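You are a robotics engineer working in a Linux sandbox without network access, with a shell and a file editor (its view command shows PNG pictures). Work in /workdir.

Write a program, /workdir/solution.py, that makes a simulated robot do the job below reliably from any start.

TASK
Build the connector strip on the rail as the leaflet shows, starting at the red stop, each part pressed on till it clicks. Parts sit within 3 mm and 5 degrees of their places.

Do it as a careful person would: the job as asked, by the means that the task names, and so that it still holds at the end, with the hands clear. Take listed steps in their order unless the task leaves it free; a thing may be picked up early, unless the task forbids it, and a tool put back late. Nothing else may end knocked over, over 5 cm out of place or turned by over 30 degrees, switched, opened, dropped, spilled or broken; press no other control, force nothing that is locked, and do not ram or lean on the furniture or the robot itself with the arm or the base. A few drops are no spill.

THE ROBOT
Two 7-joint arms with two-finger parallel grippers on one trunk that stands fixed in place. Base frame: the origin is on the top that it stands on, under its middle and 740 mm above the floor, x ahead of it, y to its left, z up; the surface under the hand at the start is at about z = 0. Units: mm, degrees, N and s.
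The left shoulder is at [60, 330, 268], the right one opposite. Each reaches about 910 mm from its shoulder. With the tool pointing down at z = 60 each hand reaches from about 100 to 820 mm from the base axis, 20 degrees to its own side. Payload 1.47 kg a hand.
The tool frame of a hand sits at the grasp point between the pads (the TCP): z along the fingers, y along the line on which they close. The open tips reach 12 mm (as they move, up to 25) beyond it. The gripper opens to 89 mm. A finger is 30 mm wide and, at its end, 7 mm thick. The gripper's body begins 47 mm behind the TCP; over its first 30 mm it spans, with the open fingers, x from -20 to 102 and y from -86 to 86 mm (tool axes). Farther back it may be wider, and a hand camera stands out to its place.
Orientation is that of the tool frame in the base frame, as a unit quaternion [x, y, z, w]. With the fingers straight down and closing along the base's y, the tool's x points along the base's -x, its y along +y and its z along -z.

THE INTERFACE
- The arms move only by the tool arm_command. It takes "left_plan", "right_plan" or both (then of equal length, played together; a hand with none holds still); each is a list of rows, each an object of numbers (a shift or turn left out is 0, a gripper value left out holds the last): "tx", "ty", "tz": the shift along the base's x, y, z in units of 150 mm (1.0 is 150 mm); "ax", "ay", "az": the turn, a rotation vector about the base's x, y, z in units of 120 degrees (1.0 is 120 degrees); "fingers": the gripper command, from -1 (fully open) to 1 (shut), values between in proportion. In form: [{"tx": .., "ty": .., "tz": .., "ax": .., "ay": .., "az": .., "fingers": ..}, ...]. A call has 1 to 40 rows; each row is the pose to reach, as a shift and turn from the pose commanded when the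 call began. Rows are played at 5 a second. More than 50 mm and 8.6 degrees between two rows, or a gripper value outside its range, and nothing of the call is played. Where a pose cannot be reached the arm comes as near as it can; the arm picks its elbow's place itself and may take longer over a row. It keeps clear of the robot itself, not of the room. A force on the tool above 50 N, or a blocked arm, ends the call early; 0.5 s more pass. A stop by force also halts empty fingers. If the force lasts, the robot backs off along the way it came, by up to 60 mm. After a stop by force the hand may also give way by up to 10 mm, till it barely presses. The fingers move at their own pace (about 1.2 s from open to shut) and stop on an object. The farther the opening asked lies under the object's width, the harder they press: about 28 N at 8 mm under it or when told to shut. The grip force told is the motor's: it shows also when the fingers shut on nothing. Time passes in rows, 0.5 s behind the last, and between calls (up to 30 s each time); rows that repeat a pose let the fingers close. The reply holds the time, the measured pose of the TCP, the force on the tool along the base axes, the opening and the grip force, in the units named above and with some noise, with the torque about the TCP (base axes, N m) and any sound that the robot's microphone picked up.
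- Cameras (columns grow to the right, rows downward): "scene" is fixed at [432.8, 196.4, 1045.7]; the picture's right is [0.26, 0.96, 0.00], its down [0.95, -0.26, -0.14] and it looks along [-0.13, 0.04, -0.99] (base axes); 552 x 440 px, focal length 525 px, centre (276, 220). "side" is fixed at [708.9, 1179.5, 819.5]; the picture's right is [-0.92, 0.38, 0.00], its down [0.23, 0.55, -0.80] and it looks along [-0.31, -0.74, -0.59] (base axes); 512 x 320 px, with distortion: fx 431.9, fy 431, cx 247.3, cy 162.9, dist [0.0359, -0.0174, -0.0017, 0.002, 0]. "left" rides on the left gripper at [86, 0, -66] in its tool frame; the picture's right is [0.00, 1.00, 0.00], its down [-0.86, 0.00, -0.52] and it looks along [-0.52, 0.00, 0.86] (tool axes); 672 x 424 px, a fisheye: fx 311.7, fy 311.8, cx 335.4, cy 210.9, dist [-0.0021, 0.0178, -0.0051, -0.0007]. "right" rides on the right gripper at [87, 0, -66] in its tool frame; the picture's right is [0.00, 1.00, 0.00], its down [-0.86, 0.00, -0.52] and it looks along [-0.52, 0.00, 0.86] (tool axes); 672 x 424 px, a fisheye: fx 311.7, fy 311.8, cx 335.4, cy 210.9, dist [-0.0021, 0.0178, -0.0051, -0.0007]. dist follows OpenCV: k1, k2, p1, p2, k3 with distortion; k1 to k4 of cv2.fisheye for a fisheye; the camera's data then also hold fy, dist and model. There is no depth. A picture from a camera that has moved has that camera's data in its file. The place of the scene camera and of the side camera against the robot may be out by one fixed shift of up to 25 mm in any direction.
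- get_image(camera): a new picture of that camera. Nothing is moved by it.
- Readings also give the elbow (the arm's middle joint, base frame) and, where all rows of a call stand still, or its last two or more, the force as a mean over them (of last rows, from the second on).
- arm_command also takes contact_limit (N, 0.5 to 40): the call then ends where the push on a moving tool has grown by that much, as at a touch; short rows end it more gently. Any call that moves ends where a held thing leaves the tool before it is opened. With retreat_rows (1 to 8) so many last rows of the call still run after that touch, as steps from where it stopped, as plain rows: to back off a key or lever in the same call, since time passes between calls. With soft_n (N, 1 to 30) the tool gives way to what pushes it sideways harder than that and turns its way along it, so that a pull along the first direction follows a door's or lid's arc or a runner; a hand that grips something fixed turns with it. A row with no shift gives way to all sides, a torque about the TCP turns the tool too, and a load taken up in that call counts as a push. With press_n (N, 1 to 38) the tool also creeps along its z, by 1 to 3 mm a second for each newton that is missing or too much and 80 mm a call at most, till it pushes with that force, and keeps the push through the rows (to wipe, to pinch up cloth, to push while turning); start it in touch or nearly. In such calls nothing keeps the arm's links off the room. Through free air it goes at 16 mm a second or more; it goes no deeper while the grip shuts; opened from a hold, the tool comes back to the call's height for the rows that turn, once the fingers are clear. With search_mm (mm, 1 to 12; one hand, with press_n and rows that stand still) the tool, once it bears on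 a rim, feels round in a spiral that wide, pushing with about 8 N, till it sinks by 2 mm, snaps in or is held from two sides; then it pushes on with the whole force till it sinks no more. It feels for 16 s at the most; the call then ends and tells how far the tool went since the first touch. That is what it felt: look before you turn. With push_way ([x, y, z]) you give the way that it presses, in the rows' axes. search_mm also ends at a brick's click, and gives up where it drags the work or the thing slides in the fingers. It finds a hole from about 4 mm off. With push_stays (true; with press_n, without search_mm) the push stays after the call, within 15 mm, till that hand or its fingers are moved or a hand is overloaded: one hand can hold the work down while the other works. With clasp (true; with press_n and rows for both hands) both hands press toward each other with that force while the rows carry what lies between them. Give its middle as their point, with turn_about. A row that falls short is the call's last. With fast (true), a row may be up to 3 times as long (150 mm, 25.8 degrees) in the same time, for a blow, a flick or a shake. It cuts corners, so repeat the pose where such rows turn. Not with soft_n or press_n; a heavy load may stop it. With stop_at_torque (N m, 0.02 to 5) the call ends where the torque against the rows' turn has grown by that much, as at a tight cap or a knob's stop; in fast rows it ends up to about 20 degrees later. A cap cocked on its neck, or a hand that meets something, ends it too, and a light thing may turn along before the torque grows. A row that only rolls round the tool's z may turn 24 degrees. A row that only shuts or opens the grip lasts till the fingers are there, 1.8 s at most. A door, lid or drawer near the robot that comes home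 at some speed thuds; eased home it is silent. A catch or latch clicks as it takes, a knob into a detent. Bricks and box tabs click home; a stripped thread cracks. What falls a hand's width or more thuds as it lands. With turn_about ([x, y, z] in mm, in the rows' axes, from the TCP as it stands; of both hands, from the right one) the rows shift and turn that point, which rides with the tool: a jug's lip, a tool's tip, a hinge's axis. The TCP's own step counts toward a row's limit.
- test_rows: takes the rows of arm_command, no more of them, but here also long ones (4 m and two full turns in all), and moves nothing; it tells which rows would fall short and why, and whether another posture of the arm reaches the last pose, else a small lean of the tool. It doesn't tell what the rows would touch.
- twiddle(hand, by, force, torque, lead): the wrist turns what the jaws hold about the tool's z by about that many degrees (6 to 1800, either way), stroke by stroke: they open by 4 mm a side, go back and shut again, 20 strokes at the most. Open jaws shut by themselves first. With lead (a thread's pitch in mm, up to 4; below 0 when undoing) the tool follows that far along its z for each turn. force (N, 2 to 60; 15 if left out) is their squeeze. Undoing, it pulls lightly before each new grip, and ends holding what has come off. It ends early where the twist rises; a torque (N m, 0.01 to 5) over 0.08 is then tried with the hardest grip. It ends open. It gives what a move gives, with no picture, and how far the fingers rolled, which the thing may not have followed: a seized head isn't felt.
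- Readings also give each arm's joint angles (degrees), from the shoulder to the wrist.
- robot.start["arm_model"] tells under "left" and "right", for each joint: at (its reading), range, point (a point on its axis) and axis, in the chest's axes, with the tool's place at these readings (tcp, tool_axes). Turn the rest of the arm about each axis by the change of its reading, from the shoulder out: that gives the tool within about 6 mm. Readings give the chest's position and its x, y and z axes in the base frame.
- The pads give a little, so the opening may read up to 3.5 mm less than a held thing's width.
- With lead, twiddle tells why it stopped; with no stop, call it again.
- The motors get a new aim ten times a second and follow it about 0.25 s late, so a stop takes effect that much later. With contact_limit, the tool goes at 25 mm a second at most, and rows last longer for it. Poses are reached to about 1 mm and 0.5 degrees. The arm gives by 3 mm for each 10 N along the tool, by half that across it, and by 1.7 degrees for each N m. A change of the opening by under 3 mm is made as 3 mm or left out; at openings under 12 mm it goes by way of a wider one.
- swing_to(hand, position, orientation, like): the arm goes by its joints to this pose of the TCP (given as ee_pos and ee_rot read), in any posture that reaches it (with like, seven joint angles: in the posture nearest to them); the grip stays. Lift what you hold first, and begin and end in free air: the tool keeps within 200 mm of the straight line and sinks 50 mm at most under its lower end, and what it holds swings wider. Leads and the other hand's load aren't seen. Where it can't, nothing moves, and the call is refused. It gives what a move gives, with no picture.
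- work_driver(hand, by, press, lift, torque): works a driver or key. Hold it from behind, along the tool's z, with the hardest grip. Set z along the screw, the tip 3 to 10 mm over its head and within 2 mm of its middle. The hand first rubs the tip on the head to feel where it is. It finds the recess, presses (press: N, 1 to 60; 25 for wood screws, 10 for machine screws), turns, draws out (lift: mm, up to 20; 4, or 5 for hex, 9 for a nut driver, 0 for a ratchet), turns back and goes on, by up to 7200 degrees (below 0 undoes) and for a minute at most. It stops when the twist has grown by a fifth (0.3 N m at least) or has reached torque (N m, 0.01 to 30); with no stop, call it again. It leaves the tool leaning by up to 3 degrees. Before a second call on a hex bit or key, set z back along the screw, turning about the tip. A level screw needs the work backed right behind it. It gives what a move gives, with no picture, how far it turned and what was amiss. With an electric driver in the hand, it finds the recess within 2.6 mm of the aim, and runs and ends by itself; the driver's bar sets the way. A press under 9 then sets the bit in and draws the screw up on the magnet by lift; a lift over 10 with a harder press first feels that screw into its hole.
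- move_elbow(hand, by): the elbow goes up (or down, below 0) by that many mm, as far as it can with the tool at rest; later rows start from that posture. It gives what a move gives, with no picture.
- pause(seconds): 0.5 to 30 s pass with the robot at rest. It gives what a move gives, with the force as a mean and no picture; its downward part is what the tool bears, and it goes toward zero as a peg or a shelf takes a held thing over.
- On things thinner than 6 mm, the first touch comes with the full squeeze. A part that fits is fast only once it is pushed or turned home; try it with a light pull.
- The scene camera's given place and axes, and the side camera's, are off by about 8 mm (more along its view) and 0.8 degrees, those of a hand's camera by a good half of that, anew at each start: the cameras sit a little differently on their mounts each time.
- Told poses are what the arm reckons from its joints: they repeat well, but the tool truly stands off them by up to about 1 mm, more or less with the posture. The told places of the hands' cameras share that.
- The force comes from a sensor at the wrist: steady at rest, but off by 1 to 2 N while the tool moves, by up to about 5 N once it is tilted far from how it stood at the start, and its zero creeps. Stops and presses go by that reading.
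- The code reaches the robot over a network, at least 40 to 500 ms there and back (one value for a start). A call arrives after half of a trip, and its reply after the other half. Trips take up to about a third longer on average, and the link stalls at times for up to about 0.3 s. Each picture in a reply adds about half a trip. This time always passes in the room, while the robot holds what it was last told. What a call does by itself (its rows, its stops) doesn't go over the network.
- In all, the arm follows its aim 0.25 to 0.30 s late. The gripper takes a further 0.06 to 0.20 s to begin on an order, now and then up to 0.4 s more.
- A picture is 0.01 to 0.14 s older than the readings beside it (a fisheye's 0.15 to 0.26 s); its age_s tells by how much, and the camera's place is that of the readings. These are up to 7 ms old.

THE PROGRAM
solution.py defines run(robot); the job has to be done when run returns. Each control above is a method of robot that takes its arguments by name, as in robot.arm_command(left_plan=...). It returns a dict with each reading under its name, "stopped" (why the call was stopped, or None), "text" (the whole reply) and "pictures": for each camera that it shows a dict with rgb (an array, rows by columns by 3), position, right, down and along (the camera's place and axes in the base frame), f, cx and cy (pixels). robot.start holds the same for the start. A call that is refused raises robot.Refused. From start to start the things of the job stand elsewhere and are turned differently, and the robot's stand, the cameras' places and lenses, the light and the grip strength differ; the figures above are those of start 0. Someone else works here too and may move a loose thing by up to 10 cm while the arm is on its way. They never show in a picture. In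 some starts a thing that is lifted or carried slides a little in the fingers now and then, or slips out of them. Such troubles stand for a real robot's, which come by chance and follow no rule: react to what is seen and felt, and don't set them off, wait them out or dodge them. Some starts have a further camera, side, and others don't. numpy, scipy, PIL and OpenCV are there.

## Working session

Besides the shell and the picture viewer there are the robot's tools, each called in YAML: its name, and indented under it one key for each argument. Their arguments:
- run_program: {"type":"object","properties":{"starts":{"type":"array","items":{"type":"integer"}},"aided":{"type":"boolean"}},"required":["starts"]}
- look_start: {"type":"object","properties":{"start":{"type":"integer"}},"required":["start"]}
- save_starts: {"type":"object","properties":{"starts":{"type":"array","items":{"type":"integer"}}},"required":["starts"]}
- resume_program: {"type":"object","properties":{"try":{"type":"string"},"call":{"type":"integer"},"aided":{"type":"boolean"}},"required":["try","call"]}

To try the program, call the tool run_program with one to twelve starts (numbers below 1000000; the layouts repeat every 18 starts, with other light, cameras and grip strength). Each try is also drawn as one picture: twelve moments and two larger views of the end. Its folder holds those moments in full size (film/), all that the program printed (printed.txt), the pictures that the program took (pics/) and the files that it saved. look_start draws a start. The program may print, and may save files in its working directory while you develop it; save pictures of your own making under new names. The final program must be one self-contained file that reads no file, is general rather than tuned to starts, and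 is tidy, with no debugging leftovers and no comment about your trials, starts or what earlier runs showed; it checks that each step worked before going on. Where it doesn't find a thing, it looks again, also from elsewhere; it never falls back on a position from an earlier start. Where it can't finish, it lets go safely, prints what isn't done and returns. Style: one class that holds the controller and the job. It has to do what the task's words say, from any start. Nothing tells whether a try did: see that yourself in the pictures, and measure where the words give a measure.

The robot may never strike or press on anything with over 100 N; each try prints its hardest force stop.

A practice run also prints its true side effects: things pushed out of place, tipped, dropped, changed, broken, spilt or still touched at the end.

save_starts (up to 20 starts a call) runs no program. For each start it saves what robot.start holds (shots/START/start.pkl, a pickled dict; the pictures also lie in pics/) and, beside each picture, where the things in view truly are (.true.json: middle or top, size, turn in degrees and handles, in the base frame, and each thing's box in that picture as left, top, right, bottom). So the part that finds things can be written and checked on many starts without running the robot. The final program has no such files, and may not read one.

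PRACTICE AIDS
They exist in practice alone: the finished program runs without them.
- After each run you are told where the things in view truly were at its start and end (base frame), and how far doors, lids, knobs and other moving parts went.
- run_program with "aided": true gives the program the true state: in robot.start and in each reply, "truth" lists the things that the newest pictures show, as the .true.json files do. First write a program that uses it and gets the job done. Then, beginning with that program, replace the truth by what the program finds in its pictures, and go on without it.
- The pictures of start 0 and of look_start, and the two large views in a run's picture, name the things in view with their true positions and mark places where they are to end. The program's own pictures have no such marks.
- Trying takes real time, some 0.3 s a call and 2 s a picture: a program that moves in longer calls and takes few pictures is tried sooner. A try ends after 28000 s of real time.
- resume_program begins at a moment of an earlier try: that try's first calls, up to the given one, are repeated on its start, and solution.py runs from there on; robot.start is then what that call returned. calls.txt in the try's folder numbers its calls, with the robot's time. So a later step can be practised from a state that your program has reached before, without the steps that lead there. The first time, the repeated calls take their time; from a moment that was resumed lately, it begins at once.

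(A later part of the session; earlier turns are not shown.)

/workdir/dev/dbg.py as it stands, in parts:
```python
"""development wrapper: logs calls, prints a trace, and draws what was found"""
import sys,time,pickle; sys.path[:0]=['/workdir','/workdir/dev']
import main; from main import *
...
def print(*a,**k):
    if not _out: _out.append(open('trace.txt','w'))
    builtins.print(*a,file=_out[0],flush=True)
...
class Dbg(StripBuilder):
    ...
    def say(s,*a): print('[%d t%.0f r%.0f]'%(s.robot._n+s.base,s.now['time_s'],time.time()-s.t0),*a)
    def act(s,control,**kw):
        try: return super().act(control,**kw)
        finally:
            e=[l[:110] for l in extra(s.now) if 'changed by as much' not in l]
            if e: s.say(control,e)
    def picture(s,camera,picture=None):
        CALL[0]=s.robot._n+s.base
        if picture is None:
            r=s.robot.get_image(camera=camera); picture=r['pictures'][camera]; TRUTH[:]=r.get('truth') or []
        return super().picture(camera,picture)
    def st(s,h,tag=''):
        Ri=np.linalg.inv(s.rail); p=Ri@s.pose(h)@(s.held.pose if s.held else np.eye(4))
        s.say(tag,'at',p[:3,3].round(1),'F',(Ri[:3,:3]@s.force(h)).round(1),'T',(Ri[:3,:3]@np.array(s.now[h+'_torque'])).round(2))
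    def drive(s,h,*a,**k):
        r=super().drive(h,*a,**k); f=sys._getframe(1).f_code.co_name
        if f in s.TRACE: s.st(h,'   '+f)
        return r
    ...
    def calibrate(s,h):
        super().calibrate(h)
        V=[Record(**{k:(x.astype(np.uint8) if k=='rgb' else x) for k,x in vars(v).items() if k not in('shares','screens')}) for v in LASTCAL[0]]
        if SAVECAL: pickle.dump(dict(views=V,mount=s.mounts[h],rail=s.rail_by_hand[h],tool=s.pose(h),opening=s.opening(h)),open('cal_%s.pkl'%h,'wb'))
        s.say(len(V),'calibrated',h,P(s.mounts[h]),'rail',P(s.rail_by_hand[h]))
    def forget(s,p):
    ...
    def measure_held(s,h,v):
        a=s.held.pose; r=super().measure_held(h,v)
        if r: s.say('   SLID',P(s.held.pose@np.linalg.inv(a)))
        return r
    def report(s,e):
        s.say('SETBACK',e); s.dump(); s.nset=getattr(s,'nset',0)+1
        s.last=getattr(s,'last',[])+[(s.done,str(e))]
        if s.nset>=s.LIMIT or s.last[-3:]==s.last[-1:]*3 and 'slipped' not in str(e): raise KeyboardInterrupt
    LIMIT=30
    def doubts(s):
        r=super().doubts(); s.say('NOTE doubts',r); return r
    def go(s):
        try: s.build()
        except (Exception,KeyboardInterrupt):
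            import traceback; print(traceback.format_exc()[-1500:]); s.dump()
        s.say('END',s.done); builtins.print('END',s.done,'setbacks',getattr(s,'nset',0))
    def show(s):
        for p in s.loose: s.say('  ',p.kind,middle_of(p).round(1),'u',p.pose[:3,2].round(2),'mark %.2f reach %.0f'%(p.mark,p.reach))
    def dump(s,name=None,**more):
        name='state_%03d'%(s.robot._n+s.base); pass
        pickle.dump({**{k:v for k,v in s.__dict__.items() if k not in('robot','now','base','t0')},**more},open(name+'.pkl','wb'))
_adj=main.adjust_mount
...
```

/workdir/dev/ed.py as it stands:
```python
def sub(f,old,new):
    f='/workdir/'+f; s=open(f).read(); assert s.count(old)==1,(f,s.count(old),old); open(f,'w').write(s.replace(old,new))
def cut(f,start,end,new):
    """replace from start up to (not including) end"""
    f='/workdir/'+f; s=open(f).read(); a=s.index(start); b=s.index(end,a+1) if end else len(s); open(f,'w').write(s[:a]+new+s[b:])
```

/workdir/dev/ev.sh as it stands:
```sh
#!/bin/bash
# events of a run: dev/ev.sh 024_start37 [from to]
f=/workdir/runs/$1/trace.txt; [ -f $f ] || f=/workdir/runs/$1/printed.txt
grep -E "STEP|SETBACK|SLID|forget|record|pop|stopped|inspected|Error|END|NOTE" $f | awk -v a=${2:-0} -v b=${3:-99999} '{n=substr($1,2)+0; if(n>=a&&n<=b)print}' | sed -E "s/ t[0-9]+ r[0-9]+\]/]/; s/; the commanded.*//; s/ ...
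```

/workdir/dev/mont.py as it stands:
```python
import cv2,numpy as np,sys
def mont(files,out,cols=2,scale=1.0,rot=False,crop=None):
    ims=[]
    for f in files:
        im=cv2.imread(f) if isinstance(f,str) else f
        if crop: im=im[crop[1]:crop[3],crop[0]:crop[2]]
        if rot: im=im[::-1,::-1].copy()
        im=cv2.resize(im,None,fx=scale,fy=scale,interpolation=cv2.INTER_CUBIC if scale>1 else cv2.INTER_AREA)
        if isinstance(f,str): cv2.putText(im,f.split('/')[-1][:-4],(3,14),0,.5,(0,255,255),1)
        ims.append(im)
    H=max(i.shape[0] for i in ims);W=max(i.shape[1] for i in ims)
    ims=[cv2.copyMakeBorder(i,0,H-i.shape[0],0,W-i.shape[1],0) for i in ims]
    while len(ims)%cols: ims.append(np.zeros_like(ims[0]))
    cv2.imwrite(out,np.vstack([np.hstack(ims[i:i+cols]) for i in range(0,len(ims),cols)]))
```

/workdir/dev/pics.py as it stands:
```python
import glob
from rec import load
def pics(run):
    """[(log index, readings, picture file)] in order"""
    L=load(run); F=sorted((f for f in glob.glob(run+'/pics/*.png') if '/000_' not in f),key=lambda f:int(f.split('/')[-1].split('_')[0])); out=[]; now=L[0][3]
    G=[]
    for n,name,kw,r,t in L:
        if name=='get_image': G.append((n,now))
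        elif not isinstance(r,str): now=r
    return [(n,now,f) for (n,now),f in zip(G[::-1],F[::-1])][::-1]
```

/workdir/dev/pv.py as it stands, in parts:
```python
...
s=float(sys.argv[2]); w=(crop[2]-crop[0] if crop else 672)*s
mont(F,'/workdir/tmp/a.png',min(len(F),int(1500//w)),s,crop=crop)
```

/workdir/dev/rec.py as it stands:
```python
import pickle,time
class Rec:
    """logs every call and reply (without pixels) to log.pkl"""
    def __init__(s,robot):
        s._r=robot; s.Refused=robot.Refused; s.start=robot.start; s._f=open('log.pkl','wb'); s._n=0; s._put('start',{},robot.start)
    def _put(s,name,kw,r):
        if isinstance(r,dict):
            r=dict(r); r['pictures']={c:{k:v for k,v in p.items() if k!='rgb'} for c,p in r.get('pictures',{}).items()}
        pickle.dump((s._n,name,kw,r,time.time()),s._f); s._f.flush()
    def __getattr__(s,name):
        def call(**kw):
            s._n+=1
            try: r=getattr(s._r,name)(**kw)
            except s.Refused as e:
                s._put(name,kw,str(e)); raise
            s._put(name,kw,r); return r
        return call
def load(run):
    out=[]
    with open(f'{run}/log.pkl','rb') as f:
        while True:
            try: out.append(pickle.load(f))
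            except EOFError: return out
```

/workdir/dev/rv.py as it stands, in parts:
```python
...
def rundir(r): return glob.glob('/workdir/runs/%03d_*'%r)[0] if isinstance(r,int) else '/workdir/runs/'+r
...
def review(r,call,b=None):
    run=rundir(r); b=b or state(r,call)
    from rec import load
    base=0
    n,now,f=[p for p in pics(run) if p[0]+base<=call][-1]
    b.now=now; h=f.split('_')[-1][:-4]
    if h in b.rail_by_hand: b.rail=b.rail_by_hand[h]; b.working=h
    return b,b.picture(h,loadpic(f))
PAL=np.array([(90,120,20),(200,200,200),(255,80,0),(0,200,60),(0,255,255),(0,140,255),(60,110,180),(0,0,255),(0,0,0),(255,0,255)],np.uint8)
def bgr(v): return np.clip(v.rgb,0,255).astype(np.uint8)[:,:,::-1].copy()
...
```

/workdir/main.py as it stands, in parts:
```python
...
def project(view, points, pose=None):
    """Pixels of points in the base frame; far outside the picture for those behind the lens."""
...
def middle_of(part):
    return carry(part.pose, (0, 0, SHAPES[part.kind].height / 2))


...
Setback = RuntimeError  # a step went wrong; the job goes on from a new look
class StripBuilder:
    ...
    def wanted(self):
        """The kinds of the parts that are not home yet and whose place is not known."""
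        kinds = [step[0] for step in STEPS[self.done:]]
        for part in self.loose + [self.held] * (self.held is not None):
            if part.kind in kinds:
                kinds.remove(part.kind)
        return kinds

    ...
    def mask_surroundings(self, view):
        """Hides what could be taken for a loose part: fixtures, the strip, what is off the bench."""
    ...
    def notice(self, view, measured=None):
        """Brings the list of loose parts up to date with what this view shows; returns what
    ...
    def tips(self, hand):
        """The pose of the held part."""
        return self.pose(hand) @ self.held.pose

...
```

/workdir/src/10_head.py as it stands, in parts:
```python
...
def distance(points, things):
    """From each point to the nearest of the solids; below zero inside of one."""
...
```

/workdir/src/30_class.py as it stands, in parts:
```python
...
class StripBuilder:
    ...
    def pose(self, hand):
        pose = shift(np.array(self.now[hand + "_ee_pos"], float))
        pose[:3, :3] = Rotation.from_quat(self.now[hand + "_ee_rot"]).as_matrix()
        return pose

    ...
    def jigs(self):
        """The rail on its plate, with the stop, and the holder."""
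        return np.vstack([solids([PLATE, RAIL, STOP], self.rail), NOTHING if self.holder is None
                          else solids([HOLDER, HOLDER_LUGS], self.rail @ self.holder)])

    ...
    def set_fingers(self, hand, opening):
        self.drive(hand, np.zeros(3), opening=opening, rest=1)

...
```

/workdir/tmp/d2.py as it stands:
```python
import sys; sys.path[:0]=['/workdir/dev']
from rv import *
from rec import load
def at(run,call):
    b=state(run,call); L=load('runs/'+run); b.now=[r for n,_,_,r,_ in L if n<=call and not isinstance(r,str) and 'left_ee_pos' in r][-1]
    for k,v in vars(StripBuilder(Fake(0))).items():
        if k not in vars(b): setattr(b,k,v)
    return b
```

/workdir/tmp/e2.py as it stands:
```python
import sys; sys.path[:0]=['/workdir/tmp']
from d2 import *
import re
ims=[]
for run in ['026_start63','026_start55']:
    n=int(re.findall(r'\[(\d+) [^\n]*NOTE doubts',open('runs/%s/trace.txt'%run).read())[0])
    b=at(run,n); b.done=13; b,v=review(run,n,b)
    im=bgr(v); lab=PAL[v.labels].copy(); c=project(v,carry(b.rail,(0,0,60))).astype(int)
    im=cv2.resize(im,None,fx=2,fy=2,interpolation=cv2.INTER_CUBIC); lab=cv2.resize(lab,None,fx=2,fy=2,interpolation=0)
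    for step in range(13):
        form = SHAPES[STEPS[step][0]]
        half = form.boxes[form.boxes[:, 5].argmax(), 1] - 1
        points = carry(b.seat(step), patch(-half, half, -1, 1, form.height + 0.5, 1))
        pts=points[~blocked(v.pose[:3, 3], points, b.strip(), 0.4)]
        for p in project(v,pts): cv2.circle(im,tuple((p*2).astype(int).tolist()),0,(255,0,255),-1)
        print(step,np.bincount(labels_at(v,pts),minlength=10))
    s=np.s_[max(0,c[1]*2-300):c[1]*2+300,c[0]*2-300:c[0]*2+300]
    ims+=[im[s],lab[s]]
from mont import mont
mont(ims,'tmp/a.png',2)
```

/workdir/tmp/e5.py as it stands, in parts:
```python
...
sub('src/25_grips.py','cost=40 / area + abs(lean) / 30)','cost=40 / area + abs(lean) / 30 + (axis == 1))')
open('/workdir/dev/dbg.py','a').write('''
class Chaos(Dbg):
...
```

```bash
cd /workdir; cat > tmp/p2.py <<'E'
import sys; sys.path[:0]=['/workdir/dev']
from ed import *
G='dev/dbg.py'
sub(G,'''    def picture(s,camera,picture=None):''','''    def picture(s,camera,picture=None,backdrop=None):''')
sub(G,'''        return super().picture(camera,picture)''','''        v=super().picture(camera,picture,backdrop)
        if backdrop is not None: s.say('   subtracted; eye off by',(v.pose[:3,3]-backdrop.pose[:3,3]).round(1))
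        return v''')
sub(G,'''        try: return super().act(control,**kw)
''','''        if s.now['time_s']>s.BUDGET: raise KeyboardInterrupt
        try: return super().act(control,**kw)
''')
sub(G,'''    LIMIT=30
''','''    LIMIT=30; BUDGET=3200
    def search_rail(s):
        if s.wanted(): s.dump(); s.say('NOTE search_rail',s.wanted())
        super().search_rail()
''')
sub(G,'''if k not in('robot','now','base','t0')},**more}''','''if k not in('robot','now','base','t0','backdrops')},**more}''')
sub(G,'''        s.say(len(V),'calibrated\'''','''        pickle.dump({k:[(j,Record(**{**vars(v),'shares':None,'screens':None,'rgb':v.rgb.astype(np.uint8)})) for j,v in B] for k,B in s.backdrops.items()},open('backdrops.pkl','wb'))
        s.say(len(V),'calibrated\'''')
open('/workdir/dev/dbg.py','a').write('''
class Rain(Dbg):
    """practice only: lets parts fall over the rail, to exercise the search there"""
    BUDGET=2400
    def deliver(s,st):
        r=super().deliver(st); h=st.hand
        rng=s.__dict__.setdefault('rng',np.random.default_rng(int(abs(s.robot.start['left_ee_pos'][0])*10)))
        seen=s.__dict__.setdefault('seen',[])
        if distance(st.place[:3,3],s.jigs()[:2])<45 and not st.spare and seen.count(s.done)<1 and rng.uniform()<0.8:
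            seen.append(s.done); s.drive(h,s.rail[:3,:3]@rng.uniform((-12,-15,0),(30,15,25)))
            s.say('NOTE drop',s.held.kind,s.tips(h)[:3,3].round())
            w,s.held=s.held.width,None; s.set_fingers(h,w+14); raise Setback('slipped on purpose')
        return r
''')
E
python tmp/p2.py; cat > solution.py <<'E'
import sys; sys.path[:0]=['/workdir/dev']
from dbg import *
def run(robot): Rain(robot).go()
E
python -c "
import sys; sys.path[:0]=['/workdir/dev']
import dbg"; python tmp/e2.py | awk '{print}' | head -13; cat tmp/t7.py | head -30
```

```text
0 [ 0 27  0  0  0  5 10 94  0  0]
1 [ 0 66  0  0  0  0  0 30  0  0]
2 [ 0 78  0  0  0  0  0 18  0  0]
3 [ 0 82  0  0  0  0  0 14  0  0]
4 [  0   2   0   0   0 222   0   0   0   0]
5 [ 0 63 24  0  0  0  0  9  0  0]
6 [ 0 62 29  0  0  0  0  5  0  0]
7 [ 6 70  0 57  3  0  0  0  0  0]
8 [ 1 20  0 73  0  0  0 42  0  0]
9 [0 0 0 0 0 0 0 0 0 0]
10 [  0   0   0   0   0   0 168   0   0   0]
11 [  0   0 108   0   0   0   0   0   0   0]
12 [  0 120   0   0   0   0   0   0   0   0]
import sys,time; sys.path[:0]=['dev']
from sim import *
tilt=lambda s:np.degrees(np.arccos(np.clip(-s.pose[2,2],-1,1)))
for i in map(int,sys.argv[1:]):
    b=scene(i); print('layout',i,len(b.loose)); t0=time.time(); N=0
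    for st,(kind,_,_) in enumerate(STEPS):
        c=[p for p in b.loose if p.kind==kind]
        if not c: print('  missing',kind); b.done+=1; continue
        part=c[0]; line=str(part.pose[:2,3].round())
        for n in range(5):
            t=time.time(); opts=b.plan(part,st); dt=time.time()-t
            if not opts: line+=' NOPLAN'; break
            ok=False
            for o in opts[:4]:
                pick,put=o.pick,o.put
                b.use(pick.hand); b.now[pick.hand+'_opening']=pick.grip.width+GAPE
                if not b.travel(pick.hand,pick.joints): line+=' (no way to pick)'; continue
                b.forget(part); b.held=Record(kind=kind,pose=np.linalg.inv(pick.grip.tool)); b.now[pick.hand+'_opening']=pick.grip.width
                ok=b.travel(pick.hand,put.joints); b.held=None; b.loose.append(part)
                if ok: break
                line+=' (no way to put)'
            if not ok: line+=' STUCK'; break
            stage='seat' if put.target.then is None else 'stand' if put.target.then.then is None else 'lay'; N+=1
            b.remember(put.target)
            line+=' | %s %s %.0f>%.0f c%.1f %.0f+%.0fs'%(stage,pick.hand[0],tilt(pick),tilt(put),o.cost,dt,time.time()-t-dt)
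            part.pose=put.place
            if stage=='seat': break
        print('  ',kind[:5],line,flush=True); b.forget(part); b.done+=1
    print('  time %.0f legs %d picks %d'%(time.time()-t0,b.legs,N))
```

run_program:
  starts: [74,77,82,83,84,87]
  aided: true

```text
start 74: the program ran to its end; ended at 2401 s after 1393 calls; force stops 0; side effects: none; picture: runs/027_start74/film.png
truly, at the start (base frame, mm): end clamp middle [439.0, 447.0, 6.0], turned -110.0 degrees; phase terminal middle [544.0, 398.0, 8.0], turned -165.0 degrees; phase terminal middle [384.0, 164.0, 8.0], turned -47.0 degrees; phase terminal middle [490.0, 235.0, 8.0], turned -119.0 degrees; partition plate middle [267.0, 65.0, 34.0], turned -135.0 degrees; neutral terminal middle [126.0, 130.0, 8.0], turned -113.0 degrees; neutral terminal middle [179.0, 247.0, 8.0], turned 141.0 degrees; earth terminal middle [225.0, 364.0, 8.0], turned 38.0 degrees; earth terminal middle [64.0, -112.0, 8.0], turned 65.0 degrees; end clamp middle [277.0, 315.0, 6.0], turned -171.0 degrees; plug-in bridge middle [321.0, 7.0, 4.0], turned 38.0 degrees; plug-in bridge middle [318.0, 124.0, 4.0], turned 170.0 degrees; marker tag middle [329.0, -161.0, 6.0], turned 122.0 degrees; leaflet middle [575.0, 8.0, 133.0], turned -140.0 degrees
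truly, at the end (base frame, mm): end clamp middle [324.0, 261.0, 41.0], turned 45.0 degrees; phase terminal middle [544.0, 398.0, 8.0], turned -165.0 degrees; phase terminal middle [318.0, 88.0, 9.0], turned 10.0 degrees; phase terminal middle [314.0, 251.0, 45.0], turned -135.0 degrees; partition plate middle [267.0, 65.0, 34.0], turned -135.0 degrees; neutral terminal middle [126.0, 130.0, 8.0], turned -113.0 degrees; neutral terminal middle [179.0, 247.0, 8.0], turned 141.0 degrees; earth terminal middle [224.0, 366.0, 8.0], turned 37.0 degrees; earth terminal middle [64.0, -112.0, 8.0], turned 65.0 degrees; end clamp middle [533.0, 495.0, 23.0], turned 82.0 degrees; plug-in bridge middle [321.0, 7.0, 4.0], turned 38.0 degrees; plug-in bridge middle [310.0, 136.0, 4.0], turned -159.0 degrees; marker tag middle [329.0, -161.0, 6.0], turned 122.0 degrees; leaflet middle [575.0, 8.0, 133.0], turned -140.0 degrees
END 2 setbacks 3

start 77: the program ran to its end; ended at 2401 s after 1489 calls; force stops 0; side effects: ts block is still touched; picture: runs/027_start77/film.png
truly, at the start (base frame, mm): end clamp middle [308.0, 506.0, 6.0], turned 139.0 degrees; phase terminal middle [11.0, 134.0, 8.0], turned 168.0 degrees; phase terminal middle [373.0, 385.0, 8.0], turned -179.0 degrees; phase terminal middle [278.0, 354.0, 8.0], turned -30.0 degrees; partition plate middle [293.0, 85.0, 34.0], turned -90.0 degrees; neutral terminal middle [375.0, -82.0, 8.0], turned 128.0 degrees; neutral terminal middle [222.0, 496.0, 8.0], turned -68.0 degrees; earth terminal middle [369.0, 215.0, 8.0], turned -95.0 degrees; earth terminal middle [138.0, 234.0, 26.0], turned 174.0 degrees; end clamp middle [376.0, -195.0, 6.0], turned 15.0 degrees; plug-in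 bridge middle [261.0, 192.0, 4.0], turned 45.0 degrees; plug-in bridge middle [86.0, 106.0, 4.0], turned 159.0 degrees; marker tag middle [154.0, -149.0, 6.0], turned 71.0 degrees; leaflet middle [545.0, 132.0, 133.0], turned -85.0 degrees
truly, at the end (base frame, mm): end clamp middle [308.0, 506.0, 6.0], turned 139.0 degrees; phase terminal middle [195.0, 250.0, 45.0], turned -90.0 degrees; phase terminal middle [195.0, 219.0, 45.0], turned -90.0 degrees; phase terminal middle [195.0, 234.0, 45.0], turned 90.0 degrees; partition plate middle [195.0, 209.0, 49.0], turned 90.0 degrees; neutral terminal middle [195.0, 184.0, 45.0], turned 90.0 degrees; neutral terminal middle [195.0, 199.0, 45.0], turned 90.0 degrees; earth terminal middle [195.0, 168.0, 45.0], turned 90.0 degrees; earth terminal middle [195.0, 149.0, 47.0], turned -90.0 degrees; end clamp middle [195.0, 264.0, 41.0], turned -90.0 degrees; plug-in bridge middle [261.0, 192.0, 4.0], turned 45.0 degrees; plug-in bridge middle [89.0, 73.0, 4.0], turned 168.0 degrees; marker tag middle [154.0, -149.0, 6.0], turned 71.0 degrees; leaflet middle [545.0, 132.0, 133.0], turned -85.0 degrees
END 8 setbacks 8

start 82: the program ran to its end; ended at 1549 s after 805 calls; force stops 0; side effects: none; picture: runs/027_start82/film.png
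truly, at the start (base frame, mm): end clamp middle [335.0, 52.0, 6.0], turned 0.0 degrees; phase terminal middle [486.0, 325.0, 8.0], turned -67.0 degrees; phase terminal middle [217.0, 286.0, 8.0], turned -146.0 degrees; phase terminal middle [285.0, 351.0, 8.0], turned -96.0 degrees; partition plate middle [197.0, -6.0, 34.0], turned -135.0 degrees; neutral terminal middle [413.0, 99.0, 8.0], turned 121.0 degrees; neutral terminal middle [255.0, 30.0, 8.0], turned 17.0 degrees; earth terminal middle [421.0, 245.0, 8.0], turned 95.0 degrees; earth terminal middle [-70.0, 83.0, 8.0], turned -68.0 degrees; end clamp middle [8.0, 145.0, 6.0], turned 97.0 degrees; plug-in bridge middle [118.0, 159.0, 4.0], turned 156.0 degrees; plug-in bridge middle [341.0, 170.0, 4.0], turned 48.0 degrees; marker tag middle [136.0, 49.0, 9.0], turned -132.0 degrees; leaflet middle [496.0, -77.0, 133.0], turned -125.0 degrees
truly, at the end (base frame, mm): end clamp middle [254.0, 190.0, 41.0], turned 45.0 degrees; phase terminal middle [233.0, 169.0, 45.0], turned -135.0 degrees; phase terminal middle [161.0, 274.0, 8.0], turned 91.0 degrees; phase terminal middle [244.0, 180.0, 45.0], turned -135.0 degrees; partition plate middle [197.0, -6.0, 34.0], turned -135.0 degrees; neutral terminal middle [413.0, 99.0, 8.0], turned 121.0 degrees; neutral terminal middle [255.0, 30.0, 8.0], turned 17.0 degrees; earth terminal middle [421.0, 245.0, 8.0], turned 95.0 degrees; earth terminal middle [-70.0, 83.0, 8.0], turned -68.0 degrees; end clamp middle [335.0, 32.0, 6.0], turned -161.0 degrees; plug-in bridge middle [118.0, 159.0, 4.0], turned 156.0 degrees; plug-in bridge middle [562.0, 236.0, 4.0], turned 47.0 degrees; marker tag middle [136.0, 49.0, 9.0], turned -132.0 degrees
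END 3 setbacks 9

start 83: the program ran to its end; ended at 2402 s after 1521 calls; force stops 0; side effects: ts clamp is still touched; picture: runs/027_start83/film.png
truly, at the start (base frame, mm): end clamp middle [336.0, 95.0, 6.0], turned 12.0 degrees; phase terminal middle [174.0, 87.0, 8.0], turned -77.0 degrees; phase terminal middle [288.0, 22.0, 8.0], turned 104.0 degrees; phase terminal middle [348.0, 182.0, 8.0], turned -115.0 degrees; partition plate middle [293.0, -215.0, 34.0], turned -90.0 degrees; neutral terminal middle [293.0, -57.0, 8.0], turned 0.0 degrees; neutral terminal middle [385.0, -117.0, 8.0], turned -80.0 degrees; earth terminal middle [120.0, -10.0, 8.0], turned 93.0 degrees; earth terminal middle [2.0, -233.0, 8.0], turned 0.0 degrees; end clamp middle [66.0, -129.0, 6.0], turned 23.0 degrees; plug-in bridge middle [277.0, -136.0, 4.0], turned 101.0 degrees; plug-in bridge middle [113.0, -448.0, 4.0], turned 128.0 degrees; marker tag middle [228.0, -437.0, 6.0], turned 168.0 degrees; leaflet middle [554.0, -2.0, 133.0], turned -83.0 degrees
truly, at the end (base frame, mm): end clamp middle [195.0, -162.0, 43.0], turned 90.0 degrees; phase terminal middle [195.0, -66.0, 45.0], turned 90.0 degrees; phase terminal middle [195.0, -50.0, 45.0], turned 90.0 degrees; phase terminal middle [195.0, -81.0, 45.0], turned 90.0 degrees; partition plate middle [195.0, -91.0, 49.0], turned -90.0 degrees; neutral terminal middle [195.0, -101.0, 45.0], turned -90.0 degrees; neutral terminal middle [195.0, -116.0, 45.0], turned -90.0 degrees; earth terminal middle [195.0, -132.0, 45.0], turned 90.0 degrees; earth terminal middle [195.0, -147.0, 45.0], turned 91.0 degrees; end clamp middle [195.0, -36.0, 41.0], turned 90.0 degrees; plug-in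 bridge middle [277.0, -136.0, 4.0], turned 101.0 degrees; plug-in bridge middle [113.0, -448.0, 4.0], turned 128.0 degrees; marker tag middle [228.0, -437.0, 6.0], turned 168.0 degrees; leaflet middle [554.0, -2.0, 133.0], turned -83.0 degrees
END 9 setbacks 10

start 84: the program ran to its end; ended at 2402 s after 1458 calls; force stops 0; side effects: none; picture: runs/027_start84/film.png
truly, at the start (base frame, mm): end clamp middle [237.0, 374.0, 6.0], turned -136.0 degrees; phase terminal middle [136.0, 442.0, 8.0], turned -77.0 degrees; phase terminal middle [71.0, 222.0, 8.0], turned 75.0 degrees; phase terminal middle [277.0, 519.0, 8.0], turned -119.0 degrees; partition plate middle [293.0, 85.0, 34.0], turned -90.0 degrees; neutral terminal middle [296.0, 294.0, 8.0], turned -79.0 degrees; neutral terminal middle [384.0, 310.0, 8.0], turned 86.0 degrees; earth terminal middle [32.0, 131.0, 8.0], turned 140.0 degrees; earth terminal middle [288.0, -194.0, 8.0], turned 94.0 degrees; end clamp middle [143.0, -82.0, 6.0], turned 88.0 degrees; plug-in bridge middle [398.0, 86.0, 4.0], turned -90.0 degrees; plug-in bridge middle [160.0, 39.0, 4.0], turned -167.0 degrees; marker tag middle [375.0, -45.0, 6.0], turned -65.0 degrees; leaflet middle [563.0, 148.0, 133.0], turned -79.0 degrees
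truly, at the end (base frame, mm): end clamp middle [303.0, 195.0, 6.0], turned 23.0 degrees; phase terminal middle [391.0, 172.0, 26.0], turned 48.0 degrees; phase terminal middle [219.0, 223.0, 43.0], turned -91.0 degrees; phase terminal middle [195.0, 250.0, 45.0], turned -90.0 degrees; partition plate middle [293.0, 85.0, 34.0], turned -90.0 degrees; neutral terminal middle [299.0, 295.0, 8.0], turned -72.0 degrees; neutral terminal middle [384.0, 310.0, 8.0], turned 86.0 degrees; earth terminal middle [32.0, 131.0, 8.0], turned 140.0 degrees; earth terminal middle [288.0, -194.0, 8.0], turned 94.0 degrees; end clamp middle [195.0, 264.0, 41.0], turned 90.0 degrees; plug-in bridge middle [398.0, 86.0, 4.0], turned -90.0 degrees; plug-in bridge middle [160.0, 39.0, 4.0], turned -167.0 degrees; marker tag middle [375.0, -45.0, 6.0], turned -65.0 degrees; leaflet middle [563.0, 148.0, 133.0], turned -79.0 degrees; module frame middle [20.0, -780.0, 8.0], turned -84.0 degrees
END 2 setbacks 7

start 87: the program ran to its end; ended at 1607 s after 898 calls; force stops 0; side effects: ts wall is still touched; picture: runs/027_start87/film.png
truly, at the start (base frame, mm): end clamp middle [383.0, 83.0, 6.0], turned -40.0 degrees; phase terminal middle [416.0, 228.0, 8.0], turned 147.0 degrees; phase terminal middle [447.0, 140.0, 8.0], turned 143.0 degrees; phase terminal middle [545.0, 255.0, 8.0], turned -159.0 degrees; partition plate middle [267.0, 65.0, 34.0], turned -135.0 degrees; neutral terminal middle [309.0, 146.0, 8.0], turned -54.0 degrees; neutral terminal middle [570.0, 434.0, 8.0], turned 88.0 degrees; earth terminal middle [447.0, 385.0, 8.0], turned -169.0 degrees; earth terminal middle [128.0, -79.0, 26.0], turned 62.0 degrees; end clamp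 middle [90.0, 107.0, 6.0], turned 67.0 degrees; plug-in bridge middle [371.0, 180.0, 4.0], turned 134.0 degrees; plug-in bridge middle [157.0, 176.0, 7.0], turned -160.0 degrees; marker tag middle [195.0, -184.0, 6.0], turned 154.0 degrees; leaflet middle [587.0, 17.0, 133.0], turned -125.0 degrees
truly, at the end (base frame, mm): end clamp middle [189.0, 384.0, 6.0], turned 133.0 degrees; phase terminal middle [304.0, 240.0, 45.0], turned 45.0 degrees; phase terminal middle [314.0, 251.0, 45.0], turned 45.0 degrees; phase terminal middle [293.0, 229.0, 45.0], turned 45.0 degrees; partition plate middle [268.0, 67.0, 113.0], turned 45.0 degrees; neutral terminal middle [309.0, 146.0, 8.0], turned -54.0 degrees; neutral terminal middle [570.0, 434.0, 8.0], turned 88.0 degrees; earth terminal middle [447.0, 385.0, 8.0], turned -169.0 degrees; earth terminal middle [128.0, -79.0, 26.0], turned 62.0 degrees; end clamp middle [324.0, 261.0, 41.0], turned 45.0 degrees; plug-in bridge middle [385.0, 170.0, 4.0], turned 169.0 degrees; plug-in bridge middle [157.0, 176.0, 7.0], turned -160.0 degrees; marker tag middle [195.0, -184.0, 6.0], turned 154.0 degrees; leaflet middle [587.0, 17.0, 133.0], turned -125.0 degrees
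END 4 setbacks 10
```

```bash
cd /workdir; dev/ev.sh 027_start74 | grep -v "record" | head -70
```

```text
[53] NOTE inspect end clamp [278 317 6] mark 0.78
[66] inspected fit000 end clamp [278.4 315.6 4.7] up [-0.02 -1 0.01] mark 0.83 err [ 1.4 0.6 -1.3]
[67] STEP 0 end clamp lay right 15>15 [278 316 6] [403 329 6]
[86] STEP 0 end clamp stand left 60>30 [404 351 6] [470 336 0]
[132] STEP 0 end clamp seat left 0>0 [470 336 22] [324 260 20]
[151] NOTE drop end clamp [310 256 110]
[152] SETBACK slipped on purpose
[156] NOTE inspect end clamp [437 445 6] mark 0.69
[168] inspected fit008 end clamp [438.7 447.2 5.9] up [ 0.02 1 -0 ] mark 0.82 err [-0.3 0.2 -0.1]
[169] NOTE inspect partition plate [270 60 31] mark 0.82
[188] STEP 0 end clamp stand left 30>60 [439 447 6] [470 336 0]
[210] NOTE inspect earth [226 365 7] mark 0.84
[223] inspected fit012 earth [224.1 366.3 7 ] up [ 0 -1 -0.01] mark 0.80 err [ 0.1 0.3 -1 ]
[224] NOTE inspect end clamp [216 300 6] mark 0.75
[236] inspected fit013 end clamp [215.1 299 5.5] up [-0.02 1 -0.01] mark 0.75 err [ 0.1 0 -0.5]
[237] STEP 0 end clamp stand left 60>30 [215 299 6] [533 496 0]
[258] STEP 0 end clamp seat left 0>0 [470 336 22] [324 260 20]
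[273] forget notice end clamp [533 496 22]
[291] STEP 1 phase stand right 30>60 [384 164 8] [470 336 0]
[313] STEP 1 phase seat left 0>0 [470 336 26] [315 251 19]
[334] NOTE drop phase [305 235 111]
[335] SETBACK slipped on purpose
[339] NOTE search_rail ['end clamp']
[360] inspected fit024 end clamp [332.7 242.7 -2.5] up [ 0.3 -0.75 0.59] mark 0.27 err [ 8.7 -18.3 -43.5]
[405] NOTE inspect end clamp [350 175 22] mark 0.52
[425] NOTE inspect end clamp [436 349 25] mark 0.48
[446] NOTE inspect end clamp [403 135 22] mark 0.28
[464] NOTE inspect end clamp [332 384 25] mark 0.30
[480] NOTE search_rail ['end clamp']
[501] inspected fit025 end clamp [318.3 213.3 14.4] up [ 0.21 0.34 -0.92] mark 0.38 err [ -5.7 -47.7 -26.6]
[502] NOTE inspect end clamp [430 78 22] mark 0.45
[518] NOTE inspect end clamp [421 267 6] mark 0.50
[640] NOTE inspect end clamp [382 226 6] mark 0.50
[663] NOTE inspect end clamp [ 84 158 6] mark 0.57
[688] NOTE inspect end clamp [361 338 6] mark 0.34
[704] NOTE inspect end clamp [350 94 6] mark 0.34
[725] STEP 1 phase stand right 60>30 [491 235 8] [438 236 0]
[749] STEP 1 phase seat right 0>0 [438 236 26] [315 251 19]
[792] STEP 2 phase stand right 30>60 [437 121 8] [470 336 0]
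[812] STEP 2 phase seat left 0>0 [470 336 26] [305 241 19]
[832] NOTE drop phase [312 241 103]
[833] SETBACK slipped on purpose
[837] forget notice blue bridge [318 125 4]
[837] NOTE search_rail ['end clamp']
[858] inspected fit036 end clamp [320 214.8 7.9] up [ 0.42 -0.22 0.88] mark 0.37 err [ 6 -36.2 -37.1]
[904] NOTE inspect end clamp [358 172 22] mark 0.47
[926] NOTE inspect end clamp [156 194 6] mark 0.47
[939] NOTE inspect end clamp [411 133 6] mark 0.44
[959] NOTE inspect end clamp [436 349 25] mark 0.47
[980] NOTE search_rail ['end clamp']
[1001] inspected fit037 end clamp [312.6 208 15.2] up [0.36 0.35 0.86] mark 0.39 err [ -1.4 -43 -29.8]
[1002] NOTE inspect end clamp [436 83 22] mark 0.51
[1015] NOTE inspect end clamp [333 388 25] mark 0.30
[1031] NOTE inspect end clamp [113 292 6] mark 0.17
[1152] NOTE inspect end clamp [311 319 22] mark 0.44
[1172] NOTE inspect end clamp [461 168 6] mark 0.51
[1189] NOTE inspect end clamp [519 188 6] mark 0.53
[1212] NOTE inspect end clamp [382 380 6] mark 0.45
[1226] NOTE inspect phase [318 89 8] mark 0.84
[1244] inspected fit038 phase [317.2 87.6 9.4] up [ 0.05 1 -0.04] mark 0.78 err [-0.8 -0.4 0.4]
[1248] NOTE search_rail ['end clamp']
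[1271] inspected fit039 end clamp [324.1 224 3.6] up [-0 -0.98 0.2 ] mark 0.28 err [ 10.1 -27 -41.4]
[1335] NOTE inspect end clamp [236 291 6] mark 0.54
[1353] NOTE inspect end clamp [275 -31 6] mark 0.40
[1372] NOTE inspect end clamp [158 66 6] mark 0.42
[1389] NOTE inspect end clamp [390 285 6] mark 0.47
[1393] END 2
```

```bash
cd /workdir; for s in 82 87; do echo == $s; dev/ev.sh 027_start$s | grep -vE "record|STEP . [a-z ]* (lay|stand)" | head -50; done
```

```text
== 82
[50] NOTE inspect end clamp [ 9 142 6] mark 0.74
[62] inspected fit000 end clamp [ 7.5 143.9 4.9] up [-0.02 -1 0 ] mark 0.80 err [-0.5 -1.1 -1.1]
[63] NOTE inspect marker tag [135 48 6] mark 0.92
[108] forget measure_loose end clamp [335 53 6]
[108] SETBACK the part is not where it was
[113] NOTE rescue blue bridge [339 171 4] up [0 1 0]
[188] NOTE inspect phase [285 349 7] mark 0.68
[202] inspected fit009 phase [285.1 349.9 6.7] up [ 0.01 1 -0 ] mark 0.77 err [ 0.1 -1.1 -1.3]
[203] STEP 0 end clamp seat right 0>0 [355 21 22] [253 189 19]
[220] NOTE drop end clamp [257 172 100]
[221] SETBACK slipped on purpose
[251] STEP 0 end clamp seat left 0>0 [388 351 22] [254 190 19]
[315] STEP 1 phase seat right 0>0 [312 318 26] [244 179 19]
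[331] NOTE drop phase [215 167 105]
[332] SETBACK slipped on purpose
[336] NOTE search_rail ['phase']
[354] inspected fit024 phase [135.2 226 27.6] up [-0.84 -0.01 -0.54] mark 0.63 err [-0.8 -2 -0.4]
[355] NOTE rescue phase [135 226 28] up [-0.84 -0.01 -0.54]
[423] STEP 1 phase seat left 0>0 [388 351 26] [244 180 19]
[501] STEP 2 phase seat right 0>0 [325 305 26] [233 168 19]
[519] NOTE drop phase [218 166 106]
[520] SETBACK slipped on purpose
[550] NOTE rescue phase [142 206 8] up [0 1 0]
[619] NOTE inspect end clamp [335 33 6] mark 0.72
[632] inspected fit041 end clamp [335.3 32 5.7] up [-0.01 1 -0.01] mark 0.75 err [ 0.3 0 -0.3]
[633] STEP 2 phase seat right 0>0 [329 333 26] [233 170 19]
[687] NOTE rescue phase [216 284 7] up [-0 1 -0]
[719] NOTE inspect end clamp [338 31 6] mark 0.74
[732] inspected fit047 end clamp [335.1 30.9 5 ] up [-0.01 -1 0.02] mark 0.80 err [ 0.1 -1.1 -1 ]
[756] STEP 3 phase seat right 0>0 [325 305 26] [222 158 19]
[775] NOTE drop phase [221 172 101]
[776] SETBACK slipped on purpose
[799] SETBACK the fingers touched something on their way down
[801] SETBACK the left arm cannot get out of the way
[802] arm_command ["stopped in row 1 (left hand): the arm was blocked (arm near the robot's body)
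[803] SETBACK the left arm cannot get out of the way
[805] SETBACK the left arm cannot get out of the way
RuntimeError: the left arm cannot get out of the way
[805] END 3
== 87
[37] NOTE inspect blue bridge [157 177 4] mark 0.88
[53] inspected fit000 blue bridge [157.9 176.5 6.6] up [ 0.01 0.96 -0.29] mark 0.84 err [ 0.9 0.5 -0.4]
[54] NOTE inspect neutral [310 147 8] mark 0.96
[67] inspected fit001 neutral [309.7 146.2 6.8] up [-0.01 -1 0.01] mark 0.82 err [ 0.7 0.2 -1.2]
[68] NOTE inspect earth [129 -78 25] mark 0.74
[80] inspected fit002 earth [128.6 -77.9 24.5] up [0.01 0 1 ] mark 0.74 err [ 0.6 1.1 -1.5]
[121] STEP 0 end clamp seat right 0>0 [378 49 22] [325 261 19]
[137] NOTE drop end clamp [309 264 113]
[138] SETBACK slipped on purpose
[142] NOTE inspect end clamp [ 91 106 6] mark 0.73
[155] inspected fit010 end clamp [ 90.5 107 5.2] up [-0 1 0.02] mark 0.79 err [ 0.5 0 -0.8]
[196] STEP 0 end clamp seat right 0>0 [378 49 22] [325 261 19]
[211] SLID [-0.4 0.2 5.7] rv[-0.2 0.5 0.1]
[279] STEP 1 phase seat right 0>0 [416 49 26] [315 251 19]
[295] NOTE drop phase [305 224 99]
[296] SETBACK slipped on purpose
[340] STEP 1 phase seat right 0>0 [364 33 26] [315 251 19]
[445] STEP 2 phase seat right 0>0 [367 78 26] [304 240 19]
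[461] NOTE drop phase [312 239 110]
[462] SETBACK slipped on purpose
[489] STEP 2 phase seat right 0>0 [416 49 26] [304 240 19]
[548] STEP 3 phase seat right 0>0 [367 78 26] [294 230 19]
[564] NOTE drop phase [306 225 97]
[565] SETBACK slipped on purpose
[569] NOTE inspect phase [417 154 8] mark 0.78
[582] inspected fit049 phase [416.9 155.9 11.9] up [ 0.21 -0.98 -0.01] mark 0.82 err [ 0.9 0.9 -1.1]
[583] NOTE inspect red bridge [389 177 4] mark 0.73
[595] inspected fit050 red bridge [388.4 176.5 3.6] up [-0.01 -1 -0.08] mark 0.75 err [ 0.4 0.5 -0.4]
[596] NOTE rescue red bridge [388 177 5] up [-0.01 -1 -0.08]
[607] SETBACK the fingers missed the part
[612] NOTE search_rail ['red bridge']
[629] inspected fit053 red bridge [386.3 170.3 3.2] up [ 0.01 -1 -0.01] mark 0.82 err [ 1.3 0.3 -0.8]
[634] forget measure_loose phase [417 156 13]
[634] SETBACK the part is not where it was
[636] NOTE inspect phase [420 149 8] mark 0.69
[648] inspected fit055 phase [416.6 149 11.5] up [-0.18 0.98 0.01] mark 0.83 err [ 0.6 1 -0.5]
[671] STEP 3 phase seat right 0>0 [416 49 26] [294 230 19]
[709] STEP 4 partition plate seat right 0>0 [269 66 34] [287 223 19]
[725] NOTE drop partition plate [273 229 98]
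[726] SETBACK slipped on purpose
[730] NOTE inspect partition plate [172 328 30] mark 0.74
[744] inspected fit064 partition plate [172.2 328.1 30.1] up [-0 0 -1] mark 0.90 err [ 0.2 0.1 -0.9]
[745] NOTE rescue partition plate [172 328 31] up [-0 0 -1]
[771] NOTE inspect end clamp [191 383 6] mark 0.73
[785] inspected fit067 end clamp [188.7 383.4 4.6] up [0.03 1 0.02] mark 0.69 err [-0.3 -0.6 -1.4]
[821] SETBACK something lies at the part's next place
[850] SETBACK something lies at the part's next place
[898] SETBACK something lies at the part's next place
RuntimeError: something lies at the part's next place
[898] END 4
```

```bash
cd /workdir; cat > dev/nv.py <<'E'
"""python dev/nv.py RUN half x,y,z call[@x,y,z]... : picture and labels round a point"""
import sys; sys.path[:0]=['/workdir/dev','/workdir/tmp']
from d2 import *
from mont import mont
run=sys.argv[1]; half=int(sys.argv[2]); P0=np.array(eval(sys.argv[3]),float); ims=[]
for a in sys.argv[4:]:
    c,_,p=a.partition('@'); P=np.array(eval(p),float) if p else P0
    b=at(run,int(c)); b,v=review(run,int(c),b); b.mask_surroundings(v)
    x,y=np.clip(project(v,P),0,(671,423)).astype(int)
    for im in (bgr(v),PAL[v.labels]):
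        im=cv2.copyMakeBorder(im,half,half,half,half,0)[y:y+2*half,x:x+2*half]; im=cv2.resize(im,(240,240),interpolation=cv2.INTER_AREA if half>120 else 0); cv2.putText(im,c,(2,12),0,.4,(0,255,255)); ims.append(im)
mont(ims,'/workdir/tmp/a.png',6)
E
sed -i 's/^PAL=.*/PAL=np.array([(90,120,20),(200,200,200),(255,80,0),(0,200,60),(0,255,255),(0,140,255),(0,0,255),(0,0,0),(255,0,255)],np.uint8)/' dev/rv.py
python dev/nv.py 027_start74 50 533,496,22 273 339 404@350,175,10 408@350,175,10 428@436,349,10 449@403,135,10 467@332,384,10 505@430,78,10 521@421,267,10
```

```text
(no output)
```

View /workdir/tmp/a.png

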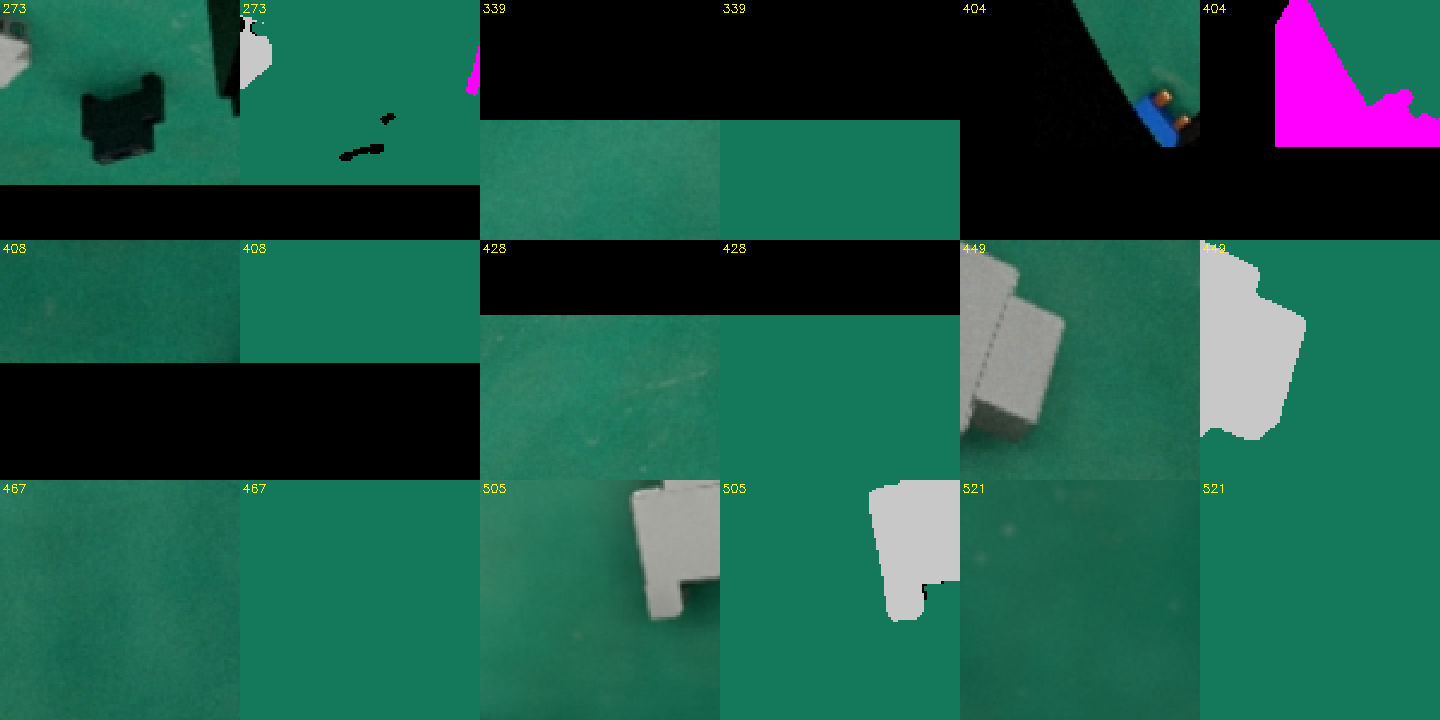

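```bash
cd /workdir; cat > tmp/e3.py <<'E'
import sys; sys.path[:0]=['/workdir/dev','/workdir/tmp']
from d2 import *
from mont import mont
run=sys.argv[1]; lo,hi=map(int,sys.argv[2:4]); ims=[]
for n,now,f in pics(rundir(run)):
    if lo<=n<=hi:
        b=at(run,n); b,v=review(run,n,b)
        for s in b.notice(v):
            if s.mark>0.3 and SHAPES[s.kind].colour in sys.argv[4:]:
                px=project(v,middle_of(s)); print(n,s.kind,middle_of(s).round(),'%.2f'%s.mark,px.round()); half=60
                x,y=np.clip(px,0,(671,423)).astype(int)
                for im in (bgr(v),PAL[v.labels]):
                    im=cv2.copyMakeBorder(im,half,half,half,half,0,value=(255,255,255))[y:y+2*half,x:x+2*half]; im=cv2.resize(im,(180,180)); cv2.putText(im,str(n),(2,12),0,.4,(0,255,255)); ims.append(im)
mont(ims[:32],'/workdir/tmp/a.png',8)
E
python tmp/e3.py 027_start74 362 404 black pale | head -20
```

```text
364 end clamp [186. -18.   6.] 0.46 [ -1. 356.]
369 end clamp [-177.  -33.   25.] 0.49 [17. 20.]
372 end clamp [ 41. 259.   6.] 0.43 [641.   8.]
372 end clamp [436. 349.  25.] 0.48 [668. 370.]
375 end clamp [ 165. -121.   22.] 0.31 [10. 35.]
375 end clamp [157. -70.   6.] 0.48 [34.  1.]
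381 end clamp [501. 513.   6.] 0.37 [16. 27.]
381 marker tag [996. 309.   6.] 0.42 [452.   3.]
387 end clamp [350. 175.  22.] 0.52 [666. 369.]
394 end clamp [332. 384.  25.] 0.30 [17. 25.]
397 end clamp [410. 464.   6.] 0.40 [14. 29.]
```

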